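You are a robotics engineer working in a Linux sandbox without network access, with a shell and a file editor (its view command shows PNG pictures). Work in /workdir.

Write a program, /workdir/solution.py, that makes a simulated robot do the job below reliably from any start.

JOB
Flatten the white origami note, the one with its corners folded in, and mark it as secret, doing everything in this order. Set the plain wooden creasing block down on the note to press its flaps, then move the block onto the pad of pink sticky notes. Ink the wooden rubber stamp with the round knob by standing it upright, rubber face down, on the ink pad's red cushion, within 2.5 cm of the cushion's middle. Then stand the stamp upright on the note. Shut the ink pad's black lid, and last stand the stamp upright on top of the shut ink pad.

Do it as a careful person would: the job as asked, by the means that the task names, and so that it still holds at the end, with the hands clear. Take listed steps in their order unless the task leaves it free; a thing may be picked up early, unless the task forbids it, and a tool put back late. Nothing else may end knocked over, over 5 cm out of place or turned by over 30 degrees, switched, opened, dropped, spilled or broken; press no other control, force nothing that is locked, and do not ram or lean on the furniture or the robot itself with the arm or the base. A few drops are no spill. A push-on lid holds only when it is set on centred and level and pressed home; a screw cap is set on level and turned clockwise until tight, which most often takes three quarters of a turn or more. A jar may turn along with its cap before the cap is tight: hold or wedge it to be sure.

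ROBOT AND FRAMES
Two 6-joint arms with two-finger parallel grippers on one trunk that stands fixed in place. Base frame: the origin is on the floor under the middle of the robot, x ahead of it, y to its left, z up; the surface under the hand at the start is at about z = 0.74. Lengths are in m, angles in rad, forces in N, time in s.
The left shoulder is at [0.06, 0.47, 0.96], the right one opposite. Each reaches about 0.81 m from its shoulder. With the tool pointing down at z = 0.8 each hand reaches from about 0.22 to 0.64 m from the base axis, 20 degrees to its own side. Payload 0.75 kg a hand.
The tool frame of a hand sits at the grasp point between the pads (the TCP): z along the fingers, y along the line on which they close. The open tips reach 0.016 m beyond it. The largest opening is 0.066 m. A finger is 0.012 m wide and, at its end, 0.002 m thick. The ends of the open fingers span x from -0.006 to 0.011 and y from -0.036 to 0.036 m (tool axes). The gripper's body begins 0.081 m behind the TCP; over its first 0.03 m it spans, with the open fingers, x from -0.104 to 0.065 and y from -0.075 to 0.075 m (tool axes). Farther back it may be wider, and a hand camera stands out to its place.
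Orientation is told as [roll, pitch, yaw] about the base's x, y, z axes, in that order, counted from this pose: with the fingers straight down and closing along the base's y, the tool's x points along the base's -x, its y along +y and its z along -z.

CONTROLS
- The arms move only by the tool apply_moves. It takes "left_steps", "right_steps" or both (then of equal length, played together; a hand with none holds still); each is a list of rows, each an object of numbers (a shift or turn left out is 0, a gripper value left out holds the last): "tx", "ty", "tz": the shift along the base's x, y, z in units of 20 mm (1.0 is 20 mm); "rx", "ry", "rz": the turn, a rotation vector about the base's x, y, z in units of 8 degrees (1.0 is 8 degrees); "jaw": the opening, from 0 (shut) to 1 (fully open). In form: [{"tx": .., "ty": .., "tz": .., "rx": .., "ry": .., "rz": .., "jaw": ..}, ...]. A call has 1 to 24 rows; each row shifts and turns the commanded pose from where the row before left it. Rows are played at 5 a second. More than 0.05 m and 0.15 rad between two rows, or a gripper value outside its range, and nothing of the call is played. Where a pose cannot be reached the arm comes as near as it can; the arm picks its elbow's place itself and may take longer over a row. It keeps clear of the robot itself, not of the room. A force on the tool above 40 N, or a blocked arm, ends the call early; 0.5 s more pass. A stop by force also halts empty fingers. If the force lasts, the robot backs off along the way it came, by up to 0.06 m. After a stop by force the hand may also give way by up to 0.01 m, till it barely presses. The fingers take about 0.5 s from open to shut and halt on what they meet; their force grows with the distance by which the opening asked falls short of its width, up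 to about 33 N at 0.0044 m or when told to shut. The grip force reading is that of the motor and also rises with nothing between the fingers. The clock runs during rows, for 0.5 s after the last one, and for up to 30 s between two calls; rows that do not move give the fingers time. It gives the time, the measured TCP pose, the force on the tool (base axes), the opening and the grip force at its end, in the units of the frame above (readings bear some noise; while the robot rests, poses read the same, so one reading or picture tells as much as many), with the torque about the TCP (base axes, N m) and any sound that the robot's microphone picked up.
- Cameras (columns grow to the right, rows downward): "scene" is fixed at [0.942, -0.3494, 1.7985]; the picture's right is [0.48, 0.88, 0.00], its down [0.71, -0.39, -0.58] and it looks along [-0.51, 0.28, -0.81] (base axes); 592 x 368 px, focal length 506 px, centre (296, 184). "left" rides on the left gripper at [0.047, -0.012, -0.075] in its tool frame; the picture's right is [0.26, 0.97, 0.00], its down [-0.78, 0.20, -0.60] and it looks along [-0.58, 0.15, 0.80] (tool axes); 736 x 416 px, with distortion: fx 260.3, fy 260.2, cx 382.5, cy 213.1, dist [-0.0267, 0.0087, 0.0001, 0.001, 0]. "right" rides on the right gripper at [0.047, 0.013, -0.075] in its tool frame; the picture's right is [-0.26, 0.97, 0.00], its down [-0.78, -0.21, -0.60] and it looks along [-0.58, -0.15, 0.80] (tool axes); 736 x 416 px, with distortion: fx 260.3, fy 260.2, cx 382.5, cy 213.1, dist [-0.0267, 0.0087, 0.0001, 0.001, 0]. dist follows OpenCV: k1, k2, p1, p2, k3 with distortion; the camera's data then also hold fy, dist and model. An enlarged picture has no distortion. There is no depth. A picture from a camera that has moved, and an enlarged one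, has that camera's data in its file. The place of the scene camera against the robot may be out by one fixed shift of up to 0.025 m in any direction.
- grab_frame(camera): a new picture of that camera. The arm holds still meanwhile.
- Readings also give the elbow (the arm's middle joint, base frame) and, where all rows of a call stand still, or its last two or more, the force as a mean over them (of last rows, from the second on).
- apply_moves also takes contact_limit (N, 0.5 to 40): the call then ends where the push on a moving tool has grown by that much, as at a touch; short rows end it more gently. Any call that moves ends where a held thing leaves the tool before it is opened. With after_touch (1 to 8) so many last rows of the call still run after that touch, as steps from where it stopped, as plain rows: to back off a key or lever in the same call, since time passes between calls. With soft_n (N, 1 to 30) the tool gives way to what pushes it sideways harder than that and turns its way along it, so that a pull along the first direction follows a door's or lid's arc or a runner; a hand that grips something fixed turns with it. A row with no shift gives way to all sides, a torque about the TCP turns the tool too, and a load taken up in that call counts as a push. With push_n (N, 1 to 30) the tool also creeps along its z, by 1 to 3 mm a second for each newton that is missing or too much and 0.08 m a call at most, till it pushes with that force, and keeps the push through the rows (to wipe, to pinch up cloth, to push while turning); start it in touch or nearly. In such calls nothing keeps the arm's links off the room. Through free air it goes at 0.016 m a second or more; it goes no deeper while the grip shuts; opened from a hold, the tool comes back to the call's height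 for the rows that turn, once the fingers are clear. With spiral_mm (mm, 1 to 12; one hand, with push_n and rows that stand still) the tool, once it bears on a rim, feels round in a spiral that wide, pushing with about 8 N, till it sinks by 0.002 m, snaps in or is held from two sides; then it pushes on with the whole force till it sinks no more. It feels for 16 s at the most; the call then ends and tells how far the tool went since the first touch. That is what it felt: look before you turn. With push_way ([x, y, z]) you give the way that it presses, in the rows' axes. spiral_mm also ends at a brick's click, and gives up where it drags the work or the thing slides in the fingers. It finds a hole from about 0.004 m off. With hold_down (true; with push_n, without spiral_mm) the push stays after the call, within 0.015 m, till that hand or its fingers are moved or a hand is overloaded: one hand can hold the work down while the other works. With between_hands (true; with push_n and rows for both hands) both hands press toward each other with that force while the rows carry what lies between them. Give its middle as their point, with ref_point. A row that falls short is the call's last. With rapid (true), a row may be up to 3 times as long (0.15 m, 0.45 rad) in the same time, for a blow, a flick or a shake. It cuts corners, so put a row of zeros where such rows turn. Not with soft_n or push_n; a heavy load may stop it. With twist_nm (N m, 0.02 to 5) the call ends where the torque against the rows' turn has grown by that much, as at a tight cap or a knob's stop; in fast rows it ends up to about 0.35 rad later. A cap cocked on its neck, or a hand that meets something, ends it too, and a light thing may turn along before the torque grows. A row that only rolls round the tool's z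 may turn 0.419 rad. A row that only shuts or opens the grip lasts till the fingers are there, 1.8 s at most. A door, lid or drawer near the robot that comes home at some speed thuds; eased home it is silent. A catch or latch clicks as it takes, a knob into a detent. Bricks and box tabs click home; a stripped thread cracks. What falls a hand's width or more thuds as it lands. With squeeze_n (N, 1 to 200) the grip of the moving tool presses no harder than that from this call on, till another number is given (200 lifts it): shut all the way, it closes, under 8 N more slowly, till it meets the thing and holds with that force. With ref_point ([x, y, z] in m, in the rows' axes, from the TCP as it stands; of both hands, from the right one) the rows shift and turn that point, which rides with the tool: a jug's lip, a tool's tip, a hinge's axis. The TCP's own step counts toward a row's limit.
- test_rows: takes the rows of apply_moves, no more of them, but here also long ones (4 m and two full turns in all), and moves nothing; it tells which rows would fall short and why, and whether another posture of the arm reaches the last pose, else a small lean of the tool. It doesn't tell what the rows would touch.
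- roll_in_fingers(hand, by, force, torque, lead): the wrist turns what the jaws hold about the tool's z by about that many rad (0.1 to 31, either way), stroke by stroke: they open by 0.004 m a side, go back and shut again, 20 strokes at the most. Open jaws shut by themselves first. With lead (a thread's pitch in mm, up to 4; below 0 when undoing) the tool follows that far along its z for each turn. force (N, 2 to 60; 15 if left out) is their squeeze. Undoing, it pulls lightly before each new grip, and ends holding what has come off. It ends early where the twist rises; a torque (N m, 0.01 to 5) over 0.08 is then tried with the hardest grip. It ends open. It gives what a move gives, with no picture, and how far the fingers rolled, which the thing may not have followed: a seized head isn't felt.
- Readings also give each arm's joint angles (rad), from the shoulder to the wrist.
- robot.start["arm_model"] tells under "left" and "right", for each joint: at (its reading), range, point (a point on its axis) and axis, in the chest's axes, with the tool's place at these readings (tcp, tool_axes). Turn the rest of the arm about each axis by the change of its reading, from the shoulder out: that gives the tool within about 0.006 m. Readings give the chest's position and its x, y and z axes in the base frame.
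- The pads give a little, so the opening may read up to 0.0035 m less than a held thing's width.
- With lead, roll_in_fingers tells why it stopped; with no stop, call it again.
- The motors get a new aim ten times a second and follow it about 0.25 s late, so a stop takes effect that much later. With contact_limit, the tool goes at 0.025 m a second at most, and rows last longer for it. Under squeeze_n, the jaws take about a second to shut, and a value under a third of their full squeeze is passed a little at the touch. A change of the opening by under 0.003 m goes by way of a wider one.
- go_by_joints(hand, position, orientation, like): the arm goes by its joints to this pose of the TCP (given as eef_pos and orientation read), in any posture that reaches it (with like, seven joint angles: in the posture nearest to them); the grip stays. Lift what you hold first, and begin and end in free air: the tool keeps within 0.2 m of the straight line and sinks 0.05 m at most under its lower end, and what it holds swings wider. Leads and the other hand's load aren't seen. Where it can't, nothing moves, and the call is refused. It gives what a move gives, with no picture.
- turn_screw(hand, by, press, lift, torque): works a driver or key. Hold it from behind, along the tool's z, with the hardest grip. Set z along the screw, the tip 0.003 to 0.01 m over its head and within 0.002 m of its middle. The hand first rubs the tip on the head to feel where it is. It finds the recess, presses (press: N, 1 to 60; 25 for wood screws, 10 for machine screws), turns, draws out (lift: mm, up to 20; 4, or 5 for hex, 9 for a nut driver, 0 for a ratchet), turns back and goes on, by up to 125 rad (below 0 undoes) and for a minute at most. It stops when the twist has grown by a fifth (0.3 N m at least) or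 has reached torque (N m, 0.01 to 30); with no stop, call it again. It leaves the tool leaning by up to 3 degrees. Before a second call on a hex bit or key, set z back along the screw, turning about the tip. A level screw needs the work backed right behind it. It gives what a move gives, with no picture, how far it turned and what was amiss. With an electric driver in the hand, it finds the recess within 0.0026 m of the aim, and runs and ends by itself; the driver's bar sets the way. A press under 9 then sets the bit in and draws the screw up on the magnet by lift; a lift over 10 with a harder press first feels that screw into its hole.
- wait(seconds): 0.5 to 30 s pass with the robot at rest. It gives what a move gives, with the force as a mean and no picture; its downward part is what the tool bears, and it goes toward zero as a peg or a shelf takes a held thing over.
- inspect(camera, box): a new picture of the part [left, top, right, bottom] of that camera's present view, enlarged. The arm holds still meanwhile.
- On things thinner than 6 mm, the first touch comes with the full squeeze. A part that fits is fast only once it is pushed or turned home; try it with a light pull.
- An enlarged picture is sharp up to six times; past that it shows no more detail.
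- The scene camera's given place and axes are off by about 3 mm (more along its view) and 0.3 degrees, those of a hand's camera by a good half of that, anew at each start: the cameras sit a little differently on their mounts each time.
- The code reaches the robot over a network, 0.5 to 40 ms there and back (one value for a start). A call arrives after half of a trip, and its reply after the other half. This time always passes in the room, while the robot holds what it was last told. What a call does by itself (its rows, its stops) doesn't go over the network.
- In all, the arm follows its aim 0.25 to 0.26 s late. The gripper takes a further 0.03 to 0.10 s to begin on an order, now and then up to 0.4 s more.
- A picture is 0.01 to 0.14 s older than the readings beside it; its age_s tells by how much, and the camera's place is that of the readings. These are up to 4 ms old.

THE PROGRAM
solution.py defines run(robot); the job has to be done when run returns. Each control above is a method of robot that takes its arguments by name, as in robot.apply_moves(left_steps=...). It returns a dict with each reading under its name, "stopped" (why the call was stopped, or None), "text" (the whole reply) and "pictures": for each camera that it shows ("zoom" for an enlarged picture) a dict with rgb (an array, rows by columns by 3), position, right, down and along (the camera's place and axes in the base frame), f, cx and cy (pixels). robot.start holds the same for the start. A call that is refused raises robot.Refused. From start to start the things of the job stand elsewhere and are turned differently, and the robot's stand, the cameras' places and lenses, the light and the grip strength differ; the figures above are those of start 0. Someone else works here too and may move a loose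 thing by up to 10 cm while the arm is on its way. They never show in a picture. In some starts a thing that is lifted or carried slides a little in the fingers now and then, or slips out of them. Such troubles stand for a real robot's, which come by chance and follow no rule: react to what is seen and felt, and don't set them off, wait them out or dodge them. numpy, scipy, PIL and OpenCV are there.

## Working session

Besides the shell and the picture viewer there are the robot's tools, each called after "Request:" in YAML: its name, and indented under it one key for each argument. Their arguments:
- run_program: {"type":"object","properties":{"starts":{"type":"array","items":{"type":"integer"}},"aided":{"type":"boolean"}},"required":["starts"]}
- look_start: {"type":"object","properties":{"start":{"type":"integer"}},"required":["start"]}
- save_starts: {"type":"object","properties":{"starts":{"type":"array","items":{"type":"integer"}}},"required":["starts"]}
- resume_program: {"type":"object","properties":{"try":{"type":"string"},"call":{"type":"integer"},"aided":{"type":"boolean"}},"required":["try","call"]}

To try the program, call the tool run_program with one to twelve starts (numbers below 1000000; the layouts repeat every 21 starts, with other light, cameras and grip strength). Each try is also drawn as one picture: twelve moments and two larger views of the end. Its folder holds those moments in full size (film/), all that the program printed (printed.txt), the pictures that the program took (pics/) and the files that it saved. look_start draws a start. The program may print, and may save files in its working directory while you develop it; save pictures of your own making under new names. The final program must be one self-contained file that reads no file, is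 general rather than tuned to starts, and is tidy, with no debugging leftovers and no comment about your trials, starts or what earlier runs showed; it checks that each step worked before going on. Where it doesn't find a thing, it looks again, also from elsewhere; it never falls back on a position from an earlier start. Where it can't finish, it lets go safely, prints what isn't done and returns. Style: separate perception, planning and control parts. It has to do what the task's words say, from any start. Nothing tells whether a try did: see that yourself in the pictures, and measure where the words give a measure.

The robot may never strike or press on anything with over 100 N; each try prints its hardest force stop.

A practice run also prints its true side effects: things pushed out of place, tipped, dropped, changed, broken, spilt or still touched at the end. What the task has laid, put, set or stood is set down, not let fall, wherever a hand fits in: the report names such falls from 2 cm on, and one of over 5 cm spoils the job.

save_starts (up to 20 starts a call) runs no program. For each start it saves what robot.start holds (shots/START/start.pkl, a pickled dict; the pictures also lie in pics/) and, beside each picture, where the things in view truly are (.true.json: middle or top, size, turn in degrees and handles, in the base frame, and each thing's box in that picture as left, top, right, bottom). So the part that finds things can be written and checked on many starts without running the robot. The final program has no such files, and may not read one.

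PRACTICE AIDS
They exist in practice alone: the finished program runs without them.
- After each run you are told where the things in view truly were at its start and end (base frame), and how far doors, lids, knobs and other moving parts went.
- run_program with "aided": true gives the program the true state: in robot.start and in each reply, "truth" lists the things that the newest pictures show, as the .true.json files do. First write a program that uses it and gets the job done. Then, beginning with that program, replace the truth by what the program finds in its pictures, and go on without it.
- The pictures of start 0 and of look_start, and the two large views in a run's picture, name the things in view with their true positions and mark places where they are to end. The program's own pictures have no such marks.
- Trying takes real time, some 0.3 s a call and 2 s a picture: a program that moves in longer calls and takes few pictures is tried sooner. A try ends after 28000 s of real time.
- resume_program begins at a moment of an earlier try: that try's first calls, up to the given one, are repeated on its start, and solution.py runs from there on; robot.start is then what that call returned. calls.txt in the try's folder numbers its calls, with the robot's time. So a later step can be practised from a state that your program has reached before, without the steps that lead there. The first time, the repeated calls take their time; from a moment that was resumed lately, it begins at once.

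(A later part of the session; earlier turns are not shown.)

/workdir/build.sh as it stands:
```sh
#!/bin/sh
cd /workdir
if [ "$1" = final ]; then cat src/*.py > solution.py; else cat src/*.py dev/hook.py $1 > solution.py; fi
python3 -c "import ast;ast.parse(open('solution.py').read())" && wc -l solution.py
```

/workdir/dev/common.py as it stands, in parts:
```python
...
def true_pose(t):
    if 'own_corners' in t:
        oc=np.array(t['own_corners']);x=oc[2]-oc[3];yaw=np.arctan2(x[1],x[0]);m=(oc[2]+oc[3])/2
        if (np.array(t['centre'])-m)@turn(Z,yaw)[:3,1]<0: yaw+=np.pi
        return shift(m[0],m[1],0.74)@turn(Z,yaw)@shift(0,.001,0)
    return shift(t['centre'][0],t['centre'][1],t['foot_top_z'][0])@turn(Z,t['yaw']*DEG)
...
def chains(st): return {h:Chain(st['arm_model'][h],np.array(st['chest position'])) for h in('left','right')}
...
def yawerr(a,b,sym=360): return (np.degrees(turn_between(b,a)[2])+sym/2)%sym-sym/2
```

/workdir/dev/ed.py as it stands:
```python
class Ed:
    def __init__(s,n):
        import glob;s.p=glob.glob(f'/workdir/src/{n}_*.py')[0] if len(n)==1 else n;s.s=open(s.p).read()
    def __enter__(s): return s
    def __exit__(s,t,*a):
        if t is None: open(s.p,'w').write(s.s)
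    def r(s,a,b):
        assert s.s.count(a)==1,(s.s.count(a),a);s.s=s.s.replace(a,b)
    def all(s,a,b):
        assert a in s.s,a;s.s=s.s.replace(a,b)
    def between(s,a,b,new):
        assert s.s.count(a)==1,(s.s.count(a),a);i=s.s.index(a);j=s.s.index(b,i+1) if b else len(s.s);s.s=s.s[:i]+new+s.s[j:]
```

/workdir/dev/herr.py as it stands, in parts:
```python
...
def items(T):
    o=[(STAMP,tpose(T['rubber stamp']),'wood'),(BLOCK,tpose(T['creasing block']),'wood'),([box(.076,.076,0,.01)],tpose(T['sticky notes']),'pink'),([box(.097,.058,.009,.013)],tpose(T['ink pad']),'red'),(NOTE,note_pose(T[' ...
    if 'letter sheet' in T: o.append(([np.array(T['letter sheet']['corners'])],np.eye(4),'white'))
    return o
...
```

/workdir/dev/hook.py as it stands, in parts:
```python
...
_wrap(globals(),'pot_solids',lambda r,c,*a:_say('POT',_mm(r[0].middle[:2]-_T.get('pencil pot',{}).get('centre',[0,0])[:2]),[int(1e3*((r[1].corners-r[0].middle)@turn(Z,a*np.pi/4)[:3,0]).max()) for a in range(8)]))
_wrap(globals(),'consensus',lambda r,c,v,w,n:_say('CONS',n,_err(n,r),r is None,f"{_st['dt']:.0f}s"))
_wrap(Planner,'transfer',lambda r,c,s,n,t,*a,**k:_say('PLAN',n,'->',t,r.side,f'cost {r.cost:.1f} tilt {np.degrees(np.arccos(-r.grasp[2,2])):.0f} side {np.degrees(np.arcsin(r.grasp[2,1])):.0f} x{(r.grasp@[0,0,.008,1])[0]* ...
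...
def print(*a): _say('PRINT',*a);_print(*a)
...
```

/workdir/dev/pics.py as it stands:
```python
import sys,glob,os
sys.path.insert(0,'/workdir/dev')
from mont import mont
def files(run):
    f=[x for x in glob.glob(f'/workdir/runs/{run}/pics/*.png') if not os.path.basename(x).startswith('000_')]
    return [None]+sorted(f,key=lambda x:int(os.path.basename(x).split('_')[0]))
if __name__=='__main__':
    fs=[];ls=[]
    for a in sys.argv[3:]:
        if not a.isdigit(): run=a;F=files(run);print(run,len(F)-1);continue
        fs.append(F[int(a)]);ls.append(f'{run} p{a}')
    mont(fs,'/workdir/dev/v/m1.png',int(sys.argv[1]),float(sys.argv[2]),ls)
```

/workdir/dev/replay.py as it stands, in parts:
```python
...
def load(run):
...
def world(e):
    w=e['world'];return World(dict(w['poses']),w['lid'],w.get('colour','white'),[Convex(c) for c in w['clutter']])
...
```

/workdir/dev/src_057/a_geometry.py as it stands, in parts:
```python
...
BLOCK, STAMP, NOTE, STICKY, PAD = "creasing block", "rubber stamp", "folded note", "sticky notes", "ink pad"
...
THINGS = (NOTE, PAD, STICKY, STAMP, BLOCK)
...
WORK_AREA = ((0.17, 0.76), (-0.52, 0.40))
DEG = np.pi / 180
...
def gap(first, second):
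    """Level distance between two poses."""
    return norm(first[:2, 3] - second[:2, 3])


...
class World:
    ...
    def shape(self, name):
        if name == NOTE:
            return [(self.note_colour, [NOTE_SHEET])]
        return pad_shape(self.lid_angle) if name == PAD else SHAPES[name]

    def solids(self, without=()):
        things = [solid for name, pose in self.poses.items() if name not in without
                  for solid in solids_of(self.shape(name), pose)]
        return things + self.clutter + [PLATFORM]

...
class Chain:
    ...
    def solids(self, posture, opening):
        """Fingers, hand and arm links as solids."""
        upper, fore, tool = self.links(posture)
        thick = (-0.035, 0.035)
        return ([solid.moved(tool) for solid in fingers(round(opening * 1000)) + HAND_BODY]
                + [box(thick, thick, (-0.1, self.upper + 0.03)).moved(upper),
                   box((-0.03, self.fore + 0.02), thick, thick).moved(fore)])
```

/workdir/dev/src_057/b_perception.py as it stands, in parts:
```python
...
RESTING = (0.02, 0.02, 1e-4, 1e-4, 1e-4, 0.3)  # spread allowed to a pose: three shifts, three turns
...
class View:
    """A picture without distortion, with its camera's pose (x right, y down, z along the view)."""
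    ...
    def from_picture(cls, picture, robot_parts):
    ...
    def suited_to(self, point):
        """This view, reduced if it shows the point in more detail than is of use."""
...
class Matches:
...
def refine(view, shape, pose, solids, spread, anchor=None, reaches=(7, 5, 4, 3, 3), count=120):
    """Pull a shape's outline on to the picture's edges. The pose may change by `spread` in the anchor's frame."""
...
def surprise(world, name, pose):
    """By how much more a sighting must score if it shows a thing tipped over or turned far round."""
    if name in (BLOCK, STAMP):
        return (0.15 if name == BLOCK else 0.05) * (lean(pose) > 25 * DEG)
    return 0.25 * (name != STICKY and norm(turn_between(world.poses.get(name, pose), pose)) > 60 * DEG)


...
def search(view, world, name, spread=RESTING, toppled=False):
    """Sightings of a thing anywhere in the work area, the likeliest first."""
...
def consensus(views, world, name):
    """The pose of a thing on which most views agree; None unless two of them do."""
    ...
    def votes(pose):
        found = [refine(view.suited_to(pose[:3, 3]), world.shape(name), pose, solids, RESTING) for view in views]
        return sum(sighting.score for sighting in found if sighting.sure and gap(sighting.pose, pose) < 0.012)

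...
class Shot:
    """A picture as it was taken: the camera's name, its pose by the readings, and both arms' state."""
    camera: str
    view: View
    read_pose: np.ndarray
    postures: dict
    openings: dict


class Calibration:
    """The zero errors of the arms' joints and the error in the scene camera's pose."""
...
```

```bash
cd /workdir; sed -n 283,388p src/b_perception.py; cat dev/common.py | head -40; ls dev/*.py | tr '\n' ' '
```

```text
def track(view, world, name, spread=RESTING, pose=None):
    """Look for a thing close to where it is thought to be."""
    pose = world.settled(name) if pose is None else pose
    shape, solids = world.shape(name), world.solids(without=(name, NOTE))
    unmoved = refine(view.suited_to(pose[:3, 3]), shape, pose, solids, spread)
    if unmoved.score > CONVINCING:
        return unmoved
    guesses = [(shape, spun(pose, angle * DEG)) for angle in (0, -10, 10, -20, 20)]
    return max(unmoved, best_resting_fit(view, guesses, solids, 0.02, spread, keep=2), key=lambda s: s.score)


def work_grid(spacing, height):
    xs, ys = (np.arange(low, high, spacing) for low, high in WORK_AREA)
    return np.stack(np.broadcast_arrays(xs[:, None], ys, height), axis=-1)


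# For each thing: telling colour, width of its patch, how far the patch may lie from the origin, step of turn.
SEARCH = {NOTE: ("white", 0.09, 0.07, 6), PAD: ("red", 0.04, 0.07, 12), STICKY: ("pink", 0.05, 0.04, 12),
          STAMP: ("wood", 0.03, 0.035, 15), BLOCK: ("wood", 0.03, 0.035, 12)}
SYMMETRY = {STICKY: 90, STAMP: 180}
FARTHEST_MOVE = 0.17  # from where a thing was last seen


def colour_patches(view, world, name, count=6):
    """Places in the work area where the view shows a patch of a thing's colour."""
    colour, width, radius, _ = SEARCH[name]
    colour, spacing = world.note_colour if name == NOTE else colour, 0.004
    grid = work_grid(spacing, DESK_Z + 0.012)
    pixels, framed = view.project(grid), view.frames(grid)
    if name in world.poses:
        framed &= norm(grid - world.poses[name][:3, 3], axis=2) < FARTHEST_MOVE + radius
    if name in (PAD, STICKY) and NOTE in world.poses:
        framed &= NOTE_SHEET.distance(carry(inv(world.poses[NOTE]), grid) * [1, 1, 0]) > 0.001
    tint, blur = view.colour_at(colour, pixels) * framed, width / spacing / 3
    heat = cv2.GaussianBlur(tint, (0, 0), blur)
    if colour == "wood":
        wide = cv2.getStructuringElement(cv2.MORPH_ELLIPSE, (int(0.075 / spacing) | 1,) * 2)
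        heat -= cv2.morphologyEx(heat, cv2.MORPH_OPEN, wide)
    places = []
    while len(places) < count and heat.max() > 0.15:
        place = grid[np.unravel_index(heat.argmax(), heat.shape)]
        heat[norm(grid - place, axis=2) < 1.3 * radius] = 0
        places.append(shift(*place))
    return places


def plausible(view, world, name, pose):
    """Whether a wooden thing can be at a pose: clear of the other one, and wood-coloured to its middle."""
    other = {STAMP: BLOCK, BLOCK: STAMP}.get(name)
    if other is None:
        return True
    core = np.vstack([(solid.corners + solid.middle) / 2 for solid in solids_of(SHAPES[name], pose)])
    core = core[view.shows(core, world.solids(without=(name, NOTE)))]
    return (len(core) > 0 and view.colour_at("wood", view.project(core)[None]).mean() > 0.25
            and (other not in world.poses or gap(world.poses[other], pose) > 0.03))


def surprise(world, name, pose):
    """By how much more a sighting must score if it shows a thing tipped over or turned far round."""
    if name in (BLOCK, STAMP):
        return (0.15 if name == BLOCK else 0.05) * (lean(pose) > 25 * DEG)
    return 0.25 * (name != STICKY and norm(turn_between(world.poses.get(name, pose), pose)) > 60 * DEG)


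def search_at(view, world, name, place, spread=RESTING, toppled=False):
    """Look for a thing, turned any way, around a place."""
    _, _, radius, step = SEARCH[name]
    angles = np.arange(0, 360 if toppled else SYMMETRY.get(name, 360), step) * DEG
    level = world.support(place[:3, 3])[1] if name in (STAMP, BLOCK) else DESK_Z
    guesses = [(world.shape(name), shift(*place[:2, 3], level) @ turn(Z, angle) @ rest)
               for angle in angles for rest in resting_poses(name, toppled)]
    found = best_resting_fit(view, guesses, world.solids(without=(name, NOTE)), radius, spread)
    if 0.4 < found.score < CONVINCING:
        found = track(view, world, name, spread, found.pose)
    return found if plausible(view, world, name, found.pose) else replace(found, support=found.support / 2)


def search(view, world, name, spread=RESTING, toppled=False):
    """Sightings of a thing anywhere in the work area, the likeliest first."""
    found = []
    for place in colour_patches(view, world, name):
        found.append(search_at(view, world, name, place, spread, toppled))
        if found[-1].score > 0.97 and name not in (STAMP, BLOCK):
            break
    return sorted(found, key=lambda sighting: -sighting.score)


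def consensus(views, world, name):
    """The pose of a thing on which most views agree; None unless two of them do."""
    solids = world.solids(without=(name, NOTE))

    def votes(pose):
        found = [refine(view.suited_to(pose[:3, 3]), world.shape(name), pose, solids, RESTING) for view in views]
        return sum(sighting.score for sighting in found if sighting.sure and gap(sighting.pose, pose) < 0.012)

    rated = [(votes(world.poses[name]), world.poses[name])] if name in world.poses else [(0, None)]
    if rated[0][0] < 2.5:
        rated += [(votes(sighting.pose), sighting.pose) for view in views
                  for sighting in search(view, world, name)[:2] if sighting.sure]
    most, pose = max(rated, key=lambda entry: entry[0])
    return pose if most > 2 * SURE else None


def find_in_hand(view, world, name, tool, grasp):
import glob,json,pickle,sys,types,time
import numpy as np,cv2
sys.path.insert(0,'/workdir/dev')
from mont import mont
S=types.ModuleType('sol');sys.modules['sol']=S
for f in sorted(glob.glob('/workdir/src/*.py')): exec(compile(open(f).read(),f,'exec'),S.__dict__)
from sol import *
np.set_printoptions(precision=2,suppress=True,linewidth=220)
def true_pose(t):
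    if 'own_corners' in t:
        oc=np.array(t['own_corners']);x=oc[2]-oc[3];yaw=np.arctan2(x[1],x[0]);m=(oc[2]+oc[3])/2
        if (np.array(t['centre'])-m)@turn(Z,yaw)[:3,1]<0: yaw+=np.pi
        return shift(m[0],m[1],0.74)@turn(Z,yaw)@shift(0,.001,0)
    return shift(t['centre'][0],t['centre'][1],t['foot_top_z'][0])@turn(Z,t['yaw']*DEG)
def shot(s):
    st=pickle.load(open(f'/workdir/shots/{s}/start.pkl','rb'));T={}
    for c in ['scene','left','right']:
        for t in json.load(open(f'/workdir/shots/{s}/pics/000_{c}.true.json'))['things']: T.setdefault(t['name'],t)
    return st,T
def chains(st): return {h:Chain(st['arm_model'][h],np.array(st['chest position'])) for h in('left','right')}
def parts(C,r,m=0.012): return [x.grown(m) for h in C for x in C[h].solids(C[h].posture(r[h+'_joint angles']),r[h+'_opening'])]
def bgr(v,g=0.7): return (255*(v.rgb[...,::-1]/255.)**g).astype(np.uint8).copy()
def draw(im,v,shape,pose,col=(0,255,0),k=1,solids=None,n=120):
    for _,P,N in outline(v,shape,pose,n):
        W=carry(pose,P);sh=v.shows(W,solids) if solids is not None else v.frames(W)
        for u in v.project(W[sh]): cv2.circle(im,tuple(np.round((u+.5)*k-.5).astype(int)),1,col,-1)
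def yawerr(a,b,sym=360): return (np.degrees(turn_between(b,a)[2])+sym/2)%sym-sym/2
dev/an1.py dev/an2.py dev/an3.py dev/an4.py dev/col.py dev/common.py dev/dabs.py dev/dabs2.py dev/ed.py dev/final_029.py dev/final_040.py dev/final_042.py dev/final_055.py dev/final_057.py dev/force.py dev/fric.py dev/fric2.py dev/fric3.py dev/fric4.py dev/grips.py dev/herr.py dev/hook.py dev/jfit.py dev/kin0.py dev/lidchk.py dev/mark.py dev/mont.py dev/pics.py dev/reachstat.py dev/replay.py dev/shape.py dev/t_black.py dev/t_cal.py dev/t_lid2.py dev/t_lid3.py dev/t_lie.py dev/t_lie2.py dev/t_mem.py dev/t_plan.py dev/t_post.py dev/t_pot.py dev/t_pot2.py dev/t_pot3.py dev/t_right.py dev/t_scene.py dev/t_shift.py dev/t_shift2.py dev/t_side.py dev/t_str.py dev/t_tmp.py dev/upics.py dev/verify.py dev/verify2.py dev/vis0.py dev/x_creep.py dev/x_dab.py dev/x_dab2.py dev/x_drop.py dev/x_fell.py dev/x_knob.py dev/x_ladder.py dev/x_mark.py dev/x_note.py dev/x_peel.py dev/x_shake.py dev/x_skew.py 
```

```bash
cd /workdir; cat dev/replay.py; echo ------; cat dev/t_cal.py; nproc; ls runs/*/log.pkl | wc -l; ls runs/*/log.pkl | cut -d/ -f2 | cut -c1-3 | uniq -c | tr -s ' \n' ' '; grep -h "search_at" runs/0[2-5]*/trace.txt | grep -v UNSURE | awk '{for(i=1;i<=NF;i++) if($i ~ /^v0/){v=substr($i,2,4); if(v<0.56) print}}' | cut -c1-150 | head -40
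```

```text
from common import *
import pics
from PIL import Image
def load(run):
    D=pickle.load(open(f'/workdir/runs/{run}/log.pkl','rb'));F=pics.files(run)
    shots={e['id']:e for e in D['log'] if e['kind']=='shot'}
    def view(v):
        s=shots[v['id']];f=F[v['id']];j=json.load(open(f[:-4]+'.json'))
        rgb=np.array(Image.open(f).convert('RGB'))
        j=j.get('camera',j) if isinstance(j.get('camera'),dict) else j
        V=View.from_picture(dict(j,rgb=rgb),[]);V.pose=v['pose'];V.robot_parts=[]
        for c,p,r in v['parts']:
            x=Convex(c,p);x.radius=r;V.robot_parts.append(x)
        return V
    return D,shots,view
def world(e):
    w=e['world'];return World(dict(w['poses']),w['lid'],w.get('colour','white'),[Convex(c) for c in w['clutter']])
if __name__=='__main__':
    ims=[];ls=[]
    for a in sys.argv[3:]:
        if not a.isdigit(): run=a;D,shots,view=load(run);continue
        es=[e for e in D['log'] if 'view' in e and e['view']['id']==int(a)]
        V=view(es[0]['view']);im=bgr(V)
        for e in es:
            w=world(e);draw(im,V,w.shape(e['name']),e['res'][0],solids=w.solids(without=(e['name'],NOTE)))
        f=f'/tmp/r{len(ims)}.png';cv2.imwrite(f,im);ims.append(f);ls.append(f'{run} p{a}')
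    mont(ims,'/workdir/dev/v/m1.png',int(sys.argv[1]),float(sys.argv[2]),ls)
------
from common import *
def mk(cam,pic,r,C):
    v=View.from_picture(pic,[]);return Shot(cam,v,v.pose,{h:C[h].posture(r[h+'_joint angles']) for h in C},{h:r[h+'_opening'] for h in C})
if __name__=='__main__':
  ims=[]
  for s in [5,14,15,20]:
    D=pickle.load(open(f'runs/004_start{s}/log.pkl','rb'));st=D['start'];C=chains(st);cal=Calibration(C);P=[e for e in D['log'] if e['kind']=='pic']
    sh=[mk('scene' if e['cam']=='zoom' else e['cam'],e['pic'],e['read'],C) for e in P];w=World();T=P[0]['truth']
    for n in THINGS:
        F=search(cal.view(sh[0]),w,n);w.poses[n]=min(F,key=lambda f:gap(f.pose,true_pose(T[n]))).pose
        z=[x for x,e in zip(sh,P) if e['cam']=='zoom' and e['tag']==n][0];f=search_at(cal.view(z),w,n,w.poses[n]);w.poses[n]=f.pose;print(n[-5:],f'{f.score:.2f}',end=' ')
    use=sh[:6]+[mk(h,st['pictures'][h],st,C) for h in C]+[sh[i] for i in (6,14,21,28,31)]
    t0=time.time();a=cal.fit(use,w);print(s,{k:round(v,2) for k,v in a.items()},{h:cal.offsets[h]/DEG for h in C},cal.scene_error*1e3,f'{time.time()-t0:.1f}s')
    print('   err',[ (w.poses[n][:2,3]-true_pose(T[n])[:2,3])*1e3 for n in THINGS])
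    t0=time.time();w.clutter=find_pencil_pot([cal.view(x) for x in [sh[0],use[7],sh[6]]],w);print('   pot',w.clutter[0].middle,T['pencil pot']['centre'],time.time()-t0)
    for i in {5:[10,15,3],14:[3,30,28],20:[3,11],15:[20]}[s]:
        v=cal.view(sh[i]);im=bgr(v,0.5)
        for n in THINGS:
            if v.frames(w.poses[n][:3,3]): draw(im,v,w.shape(n),w.poses[n],solids=w.solids((n,NOTE)))
        for x in v.robot_parts:
            if v.local(x.corners)[:,2].min()>0.005: cv2.polylines(im,[cv2.convexHull(v.project(x.corners).astype(np.int32))],True,(0,255,255),1)
            else:
                for u in v.project(x.corners[v.frames(x.corners)]): cv2.circle(im,tuple(u.astype(int)),3,(0,255,255),-1)
        ims.append(im[:,:640])
  mont(ims,'dev/v/m1.png',3)
2
119
 4 004 2 005 3 006 1 007 3 008 1 009 2 010 3 011 2 012 3 013 4 014 6 017 6 018 7 023 9 024 1 025 1 026 6 027 4 028 1 034 1 035 1 036 10 037 1 038 5 039 6 041 6 046 5 047 1 049 1 050 8 051 1 052 1 053 2 054 1 058    4.7 c6 p4    search_at (4, 'sceneZ') k pad 0.94 (s0.92 f0.59 v0.32) err [-463.5, -328.0, 0.0] yaw 65 lean 0/0   
 207.4 c127 p58    search_at (58, 'rightZ') stamp 0.81 (s1.00 f0.70 v0.28) err [-1.0, 3.7, 1.0] yaw 79 lean 0/0   
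 207.4 c127 p58    search_at (58, 'rightZ') stamp 0.85 (s0.82 f0.67 v0.43) err [-6.1, 3.5, 38.5] yaw 44 lean 110/0   
 228.7 c184 p80    search_at (80, 'sceneZ') k pad 0.82 (s0.78 f0.86 v0.50) err [-1.9, -4.7, -0.0] yaw -4 lean 0/0   
 203.3 c169 p82    search_at (82, 'leftZ') stamp 0.78 (s0.75 f0.57 v0.44) err [-11.0, 4.3, 34.2] yaw -55 lean 110/0   
   5.7 c5 p3    search_at (3, 'sceneZ')  note 1.00 (s0.96 f0.85 v0.53) err [-5.5, 8.2, -0.0] yaw -0 lean 0/None   
 198.9 c176 p84    search_at (84, 'sceneZ')  note 0.97 (s0.95 f0.63 v0.42) err [42.3, 2.1, 0.0] yaw -167 lean 0/None   
 268.1 c230 p112    search_at (112, 'sceneZ')  note 0.90 (s0.86 f0.83 v0.45) err [0.7, 1.4, -0.0] yaw 0 lean 0/None   
 287.3 c249 p124    search_at (124, 'sceneZ')  note 0.90 (s0.86 f0.83 v0.50) err [0.7, 1.6, -0.0] yaw 0 lean 0/None   
 345.3 c320 p171    search_at (171, 'leftZ')  note 0.79 (s0.75 f0.85 v0.44) err [0.6, 1.6, 0.4] yaw 1 lean 0/None   
 345.3 c321 p172    search_at (172, 'leftZ')  note 0.80 (s0.76 f0.85 v0.44) err [0.7, 1.7, 0.3] yaw 1 lean 0/None   
 345.3 c322 p173    search_at (173, 'leftZ')  note 0.78 (s0.74 f0.85 v0.44) err [1.0, 1.5, -0.2] yaw 1 lean 0/None   
   5.2 c9 p7    search_at (7, 'sceneZ') block 0.92 (s0.89 f0.89 v0.36) err [275.2, 341.6, -0.0] yaw -75 lean 0/0   
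   4.3 c6 p4    search_at (4, 'sceneZ') k pad 0.83 (s0.82 f0.91 v0.32) err [-474.0, -264.5, -0.0] yaw -29 lean 0/0   
   4.3 c7 p5    search_at (5, 'sceneZ') k pad 0.88 (s0.85 f0.96 v0.33) err [-473.6, -111.6, 0.0] yaw -28 lean 0/0   
   4.3 c9 p7    search_at (7, 'sceneZ') k pad 0.86 (s0.93 f0.53 v0.30) err [-474.6, -484.6, 0.0] yaw -28 lean 0/0   
   4.7 c7 p5    search_at (5, 'sceneZ') k pad 0.95 (s0.96 f0.51 v0.32) err [-462.9, -477.1, 0.0] yaw 65 lean 0/0   
   4.3 c6 p4    search_at (4, 'sceneZ') k pad 0.93 (s0.91 f0.90 v0.32) err [-473.9, -261.5, 0.0] yaw -29 lean 0/0   
   4.3 c7 p5    search_at (5, 'sceneZ') k pad 0.90 (s0.86 f0.96 v0.33) err [-473.4, -111.9, 0.0] yaw -27 lean 0/0   
   4.3 c9 p7    search_at (7, 'sceneZ') k pad 0.84 (s0.90 f0.49 v0.30) err [-474.7, -491.1, 0.0] yaw -28 lean 0/0   
   4.4 c6 p4    search_at (4, 'sceneZ') k pad 0.88 (s0.85 f0.96 v0.32) err [-473.6, -222.8, 0.0] yaw -28 lean 0/0   
   4.4 c7 p5    search_at (5, 'sceneZ') k pad 0.88 (s0.85 f0.96 v0.33) err [-473.7, -111.5, 0.0] yaw -28 lean 0/0   
   4.4 c9 p7    search_at (7, 'sceneZ') k pad 0.86 (s0.90 f0.51 v0.31) err [-474.6, -472.8, 0.0] yaw -28 lean 0/0   
 216.6 c175 p98    search_at (98, 'rightZ') stamp 0.77 (s0.72 f0.97 v0.51) err [-117.2, 200.6, 32.3] yaw 83 lean 89/109   
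  53.3 c38 p26    search_at (26, 'sceneZ') block 0.98 (s0.96 f0.78 v0.35) err [4.6, 1.4, 0.0] yaw -2 lean 0/0   
  53.3 c38 p26    search_at (26, 'sceneZ') block 0.86 (s0.82 f0.92 v0.45) err [4.6, 2.9, 42.5] yaw -69 lean 90/0   
   4.8 c7 p5    search_at (5, 'sceneZ') k pad 0.94 (s0.92 f0.60 v0.32) err [-463.3, -330.2, 0.0] yaw 65 lean 0/0   
 177.4 c133 p62    search_at (62, 'rightZ') stamp 0.90 (s0.95 f0.70 v0.30) err [-4.2, -5.5, -1.2] yaw 79 lean 0/0   
 177.4 c133 p62    search_at (62, 'rightZ') stamp 0.83 (s0.80 f0.70 v0.46) err [-8.8, -5.4, 37.6] yaw 45 lean 110/0   
   5.2 c10 p8    search_at (8, 'sceneZ') k pad 1.03 (s1.00 f0.96 v0.34) err [-429.7, 272.1, -0.0] yaw -69 lean 0/0   
```

```bash
cd /workdir; cat > /tmp/e4.py <<'E'
import sys
sys.path.insert(0,'dev')
from ed import Ed
with Ed('b') as e:
    e.r('''    """Whether a wooden thing can be at a pose: clear of the other one, and wood-coloured to its middle."""
''','''    """Whether a thing can be at a pose: on the desk and, if wooden, clear of the other one and wood to its middle."""
    if not all(low - 0.03 < place < high + 0.03 for place, (low, high) in zip(pose[:2, 3], WORK_AREA)):
        return False
''')
    e.r('''                    score = found.score - surprise(self.world, name, found.pose)
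                    if score > best and (found.shown > 0.55 or found.score > 0.95):
''','''                    score = found.score - max(surprise(self.world, name, found.pose), 0.2 * (found.shown < 0.55))
                    if score > best:
''')
E
python3 /tmp/e4.py
cd dev; cat > t_cons.py <<'E'
from replay import *
import re
from multiprocessing import Pool
def one(f):
    run=f.split('/')[-2]
    try:
        L=[l for l in open(f) if ' CAL ' in l]
        if len(L)!=1: return None
        D,shots,_=load(run);F=pics.files(run);l=L[0];p=int(l.split()[2][1:])
        cal=Calibration(chains(D['start']));m=re.search(r'(\{.*\}) (\[.*?\])',l)
        cal.offsets={h:np.array(v)*DEG for h,v in eval(m[1]).items()};cal.scene_error=np.array(eval(m[2]))/1e3;cal.doubt=.008
        def view(i):
            s=shots[i];j=json.load(open(F[i][:-4]+'.json'));j=j.get('camera',j) if isinstance(j.get('camera'),dict) else j
            return cal.view(Shot(s['camera'],View.from_picture(dict(j,rgb=np.array(Image.open(F[i]).convert('RGB'))),[]),s['read_pose'],s['postures'],s['openings']))
        views=[view(i) for i in [2]+list(range(p-5,p+3))]
        w=world(next(e for e in D['log'] if 'world' in e and e['view']['id']>p));o=run
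        for n in (NOTE,PAD,STICKY):
            pose=w.poses[n];so=w.solids(without=(n,NOTE))
            v=sum(s.score for V in views for s in [refine(V.suited_to(pose[:3,3]),w.shape(n),pose,so,RESTING)] if s.sure and gap(s.pose,pose)<.012)
            o+=f' {v:.1f}'
            if v<2.5:
                r=consensus(views,w,n);T=true_pose(shots[p]['truth'][n]);o+='(NONE)' if r is None else f'({gap(r,T)*1e3:.0f}mm {yawerr(r,T,90 if n==STICKY else 360):.0f}d)'
        return o
    except Exception as e: return run+' EXC '+repr(e)
with Pool(2) as P: R=[r for r in P.map(one,sorted(glob.glob('/workdir/runs/0[2-5]*/trace.txt'))) if r]
print(len(R));print('\n'.join(r for r in R if '(' in r))
V=np.array([[float(x) for x in re.sub(r'\(.*?\)','',r).split()[1:]] for r in R if 'EXC' not in r]);print(np.percentile(V,[0,5,25,50],axis=0))
E
export OPENBLAS_NUM_THREADS=1; time python3 t_cons.py
```

```text
78
023_start52 6.9 1.6(3mm 0d) 6.3
023_start59 EXC KeyError('sticky notes')
023_start60 EXC KeyError('folded note')
023_start61 7.7 2.5(3mm 1d) 6.1
024_start63 EXC KeyError('folded note')
034_start121 EXC KeyError('sticky notes')
035_start121 EXC KeyError('sticky notes')
036_start72 1.1(NONE) 0.9(NONE) 1.1(NONE)
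037_start121 EXC KeyError('sticky notes')
037_start88 EXC KeyError('ink pad')
038_start121 EXC KeyError('sticky notes')
039_start52 6.9 1.8(4mm -0d) 6.2
039_start60 EXC KeyError('folded note')
041_start60 EXC KeyError('folded note')
046_start137 EXC KeyError('folded note')
046_start60 EXC KeyError('folded note')
046_start88 EXC KeyError('ink pad')
047_start137 EXC KeyError('folded note')
047_start60 EXC KeyError('folded note')
047_start63 EXC KeyError('folded note')
047_start88 EXC KeyError('ink pad')
049_start143 EXC KeyError('folded note')
050_start88 EXC KeyError('folded note')
051_start137 EXC KeyError('folded note')
051_start60 EXC KeyError('folded note')
051_start63 EXC KeyError('folded note')
051_start88 EXC KeyError('ink pad')
052_start143 EXC KeyError('folded note')
053_start88 EXC KeyError('folded note')
054_start63 EXC KeyError('folded note')
058_start170 7.9 1.0(NONE) 5.4
[[1.1  0.9  1.1 ]
 [5.81 1.71 3.2 ]
 [6.8  4.5  4.83]
 [7.   5.15 5.4 ]]
real	0m48.326s
user	1m27.303s
sys	0m4.777s
```

```bash
cd /workdir; cat > /tmp/e5.py <<'E'
import sys
sys.path.insert(0,'dev')
from ed import Ed
with Ed('b') as e:
    e.r('''def consensus(views, world, name):
    """The pose of a thing on which most views agree; None unless two of them do."""
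''','''def consensus(views, world, name, supposed):
    """The pose of a thing, the supposed one or another, on which most views agree; None unless two of them do."""
''')
    e.r('''    rated = [(votes(world.poses[name]), world.poses[name])] if name in world.poses else [(0, None)]
''','''    rated = [(0 if supposed is None else votes(supposed), supposed)]
''')
    e.r('''        """Find the pencil pot and what is still missing; the wooden things, easily mistaken, need two witnesses."""
''','''        """Find the pencil pot and what is still missing, and keep only those places that two pictures agree on."""
''')
    e.r('''        for name in [name for name in THINGS if name in (STAMP, BLOCK) or name not in self.world.poses]:
            self.world.poses[name] = consensus(views, self.world, name)
            if self.world.poses[name] is None:
                del self.world.poses[name]
''','''        for name in THINGS:
            pose = consensus(views, self.world, name, self.world.poses.pop(name, None))
            if pose is not None:
                self.world.poses[name] = pose
''')
E
python3 /tmp/e5.py; sed -i "s/_wrap(globals(),'consensus',lambda r,c,v,w,n:/_wrap(globals(),'consensus',lambda r,c,v,w,n,*a:/" dev/hook.py
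cd dev; python3 - <<'E'
s=open('t_cons.py').read()
a=s.index("        for n in (NOTE,PAD,STICKY):");b=s.index("        return o")
s=s[:a]+'''        for n in THINGS:
            t0=time.time();had=n in w.poses;r=consensus(views,w,n,w.poses.pop(n,None));T=true_pose(shots[p]['truth'][n])
            if r is not None: w.poses[n]=r
            y=0 if r is None else yawerr(r,T,{STICKY:90,STAMP:180}.get(n,360))
            if r is None or gap(r,T)>.009 or abs(y)>8: o+=f' {n[-5:]}'+'+'*had+('(NONE)' if r is None else f'({gap(r,T)*1e3:.0f}mm {y:.0f}d)')
'''+s[b:s.index("V=np.array")]
open('t_cons.py','w').write(s)
E
export OPENBLAS_NUM_THREADS=1; time python3 t_cons.py; cat t_scene.py; ls ../shots | wc -l
```

```text
78
024_start69 k pad+(9mm 1d)
026_start66 block+(8mm 180d)
034_start121 block+(9mm -180d)
035_start121 block+(8mm -180d)
036_start72  note+(NONE) k pad+(NONE) notes+(NONE) stamp+(NONE) block(NONE)
049_start143  note(NONE) k pad+(NONE) notes+(NONE) stamp+(NONE) block+(NONE)
052_start143  note(NONE) k pad+(NONE) notes+(NONE) stamp+(NONE) block+(NONE)
from common import *
for s in map(int,sys.argv[1:]):
    st,T=shot(s);v=View.from_picture(st['pictures']['scene'],parts(chains(st),st));w=World();o=[];t0=time.time()
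    for n in THINGS:
        F=search(v,w,n);tp=true_pose(T[n])
        ok=[i for i,f in enumerate(F) if gap(f.pose,tp)<0.025]
        bad=max([f.score for f in F if gap(f.pose,tp)>=0.025]+[0])
        if ok:
            f=F[ok[0]];w.poses[n]=f.pose;o.append(f"{n[-5:]} #{ok[0]} {f.score:.2f}({f.support:.2f},{f.fill:.2f},{f.shown:.2f})/{bad:.2f} y{yawerr(f.pose,tp,SYMMETRY.get(n,360)):.0f}")
        else: o.append(f'{n[-5:]} MISS /{bad:.2f}')
    print(s,' | '.join(o),f'{time.time()-t0:.1f}s',flush=True)
40
real	3m33.222s
user	6m21.756s
sys	0m6.790s
```

```bash
cd /workdir; head -2 runs/036_start72/trace.txt | cut -c1-80; ./build.sh final; awk 'length>120' solution.py; diff solution.py dev/final_057.py | grep -c '^<'; cp solution.py dev/final_059.py; rm -rf dev/src_059; cp -r src dev/src_059
```

```text
  66.4 c2 p1     mv r by [-78.4, -174.4, 132.1] miss [2.2, 0.1, 7.8] 1.2 z 267.8
  66.4 c4 p3    search_at (3, 'sceneZ')  note 0.91 (s0.83 f0.83 v0.99) err [9.3,
1979 solution.py
13
```

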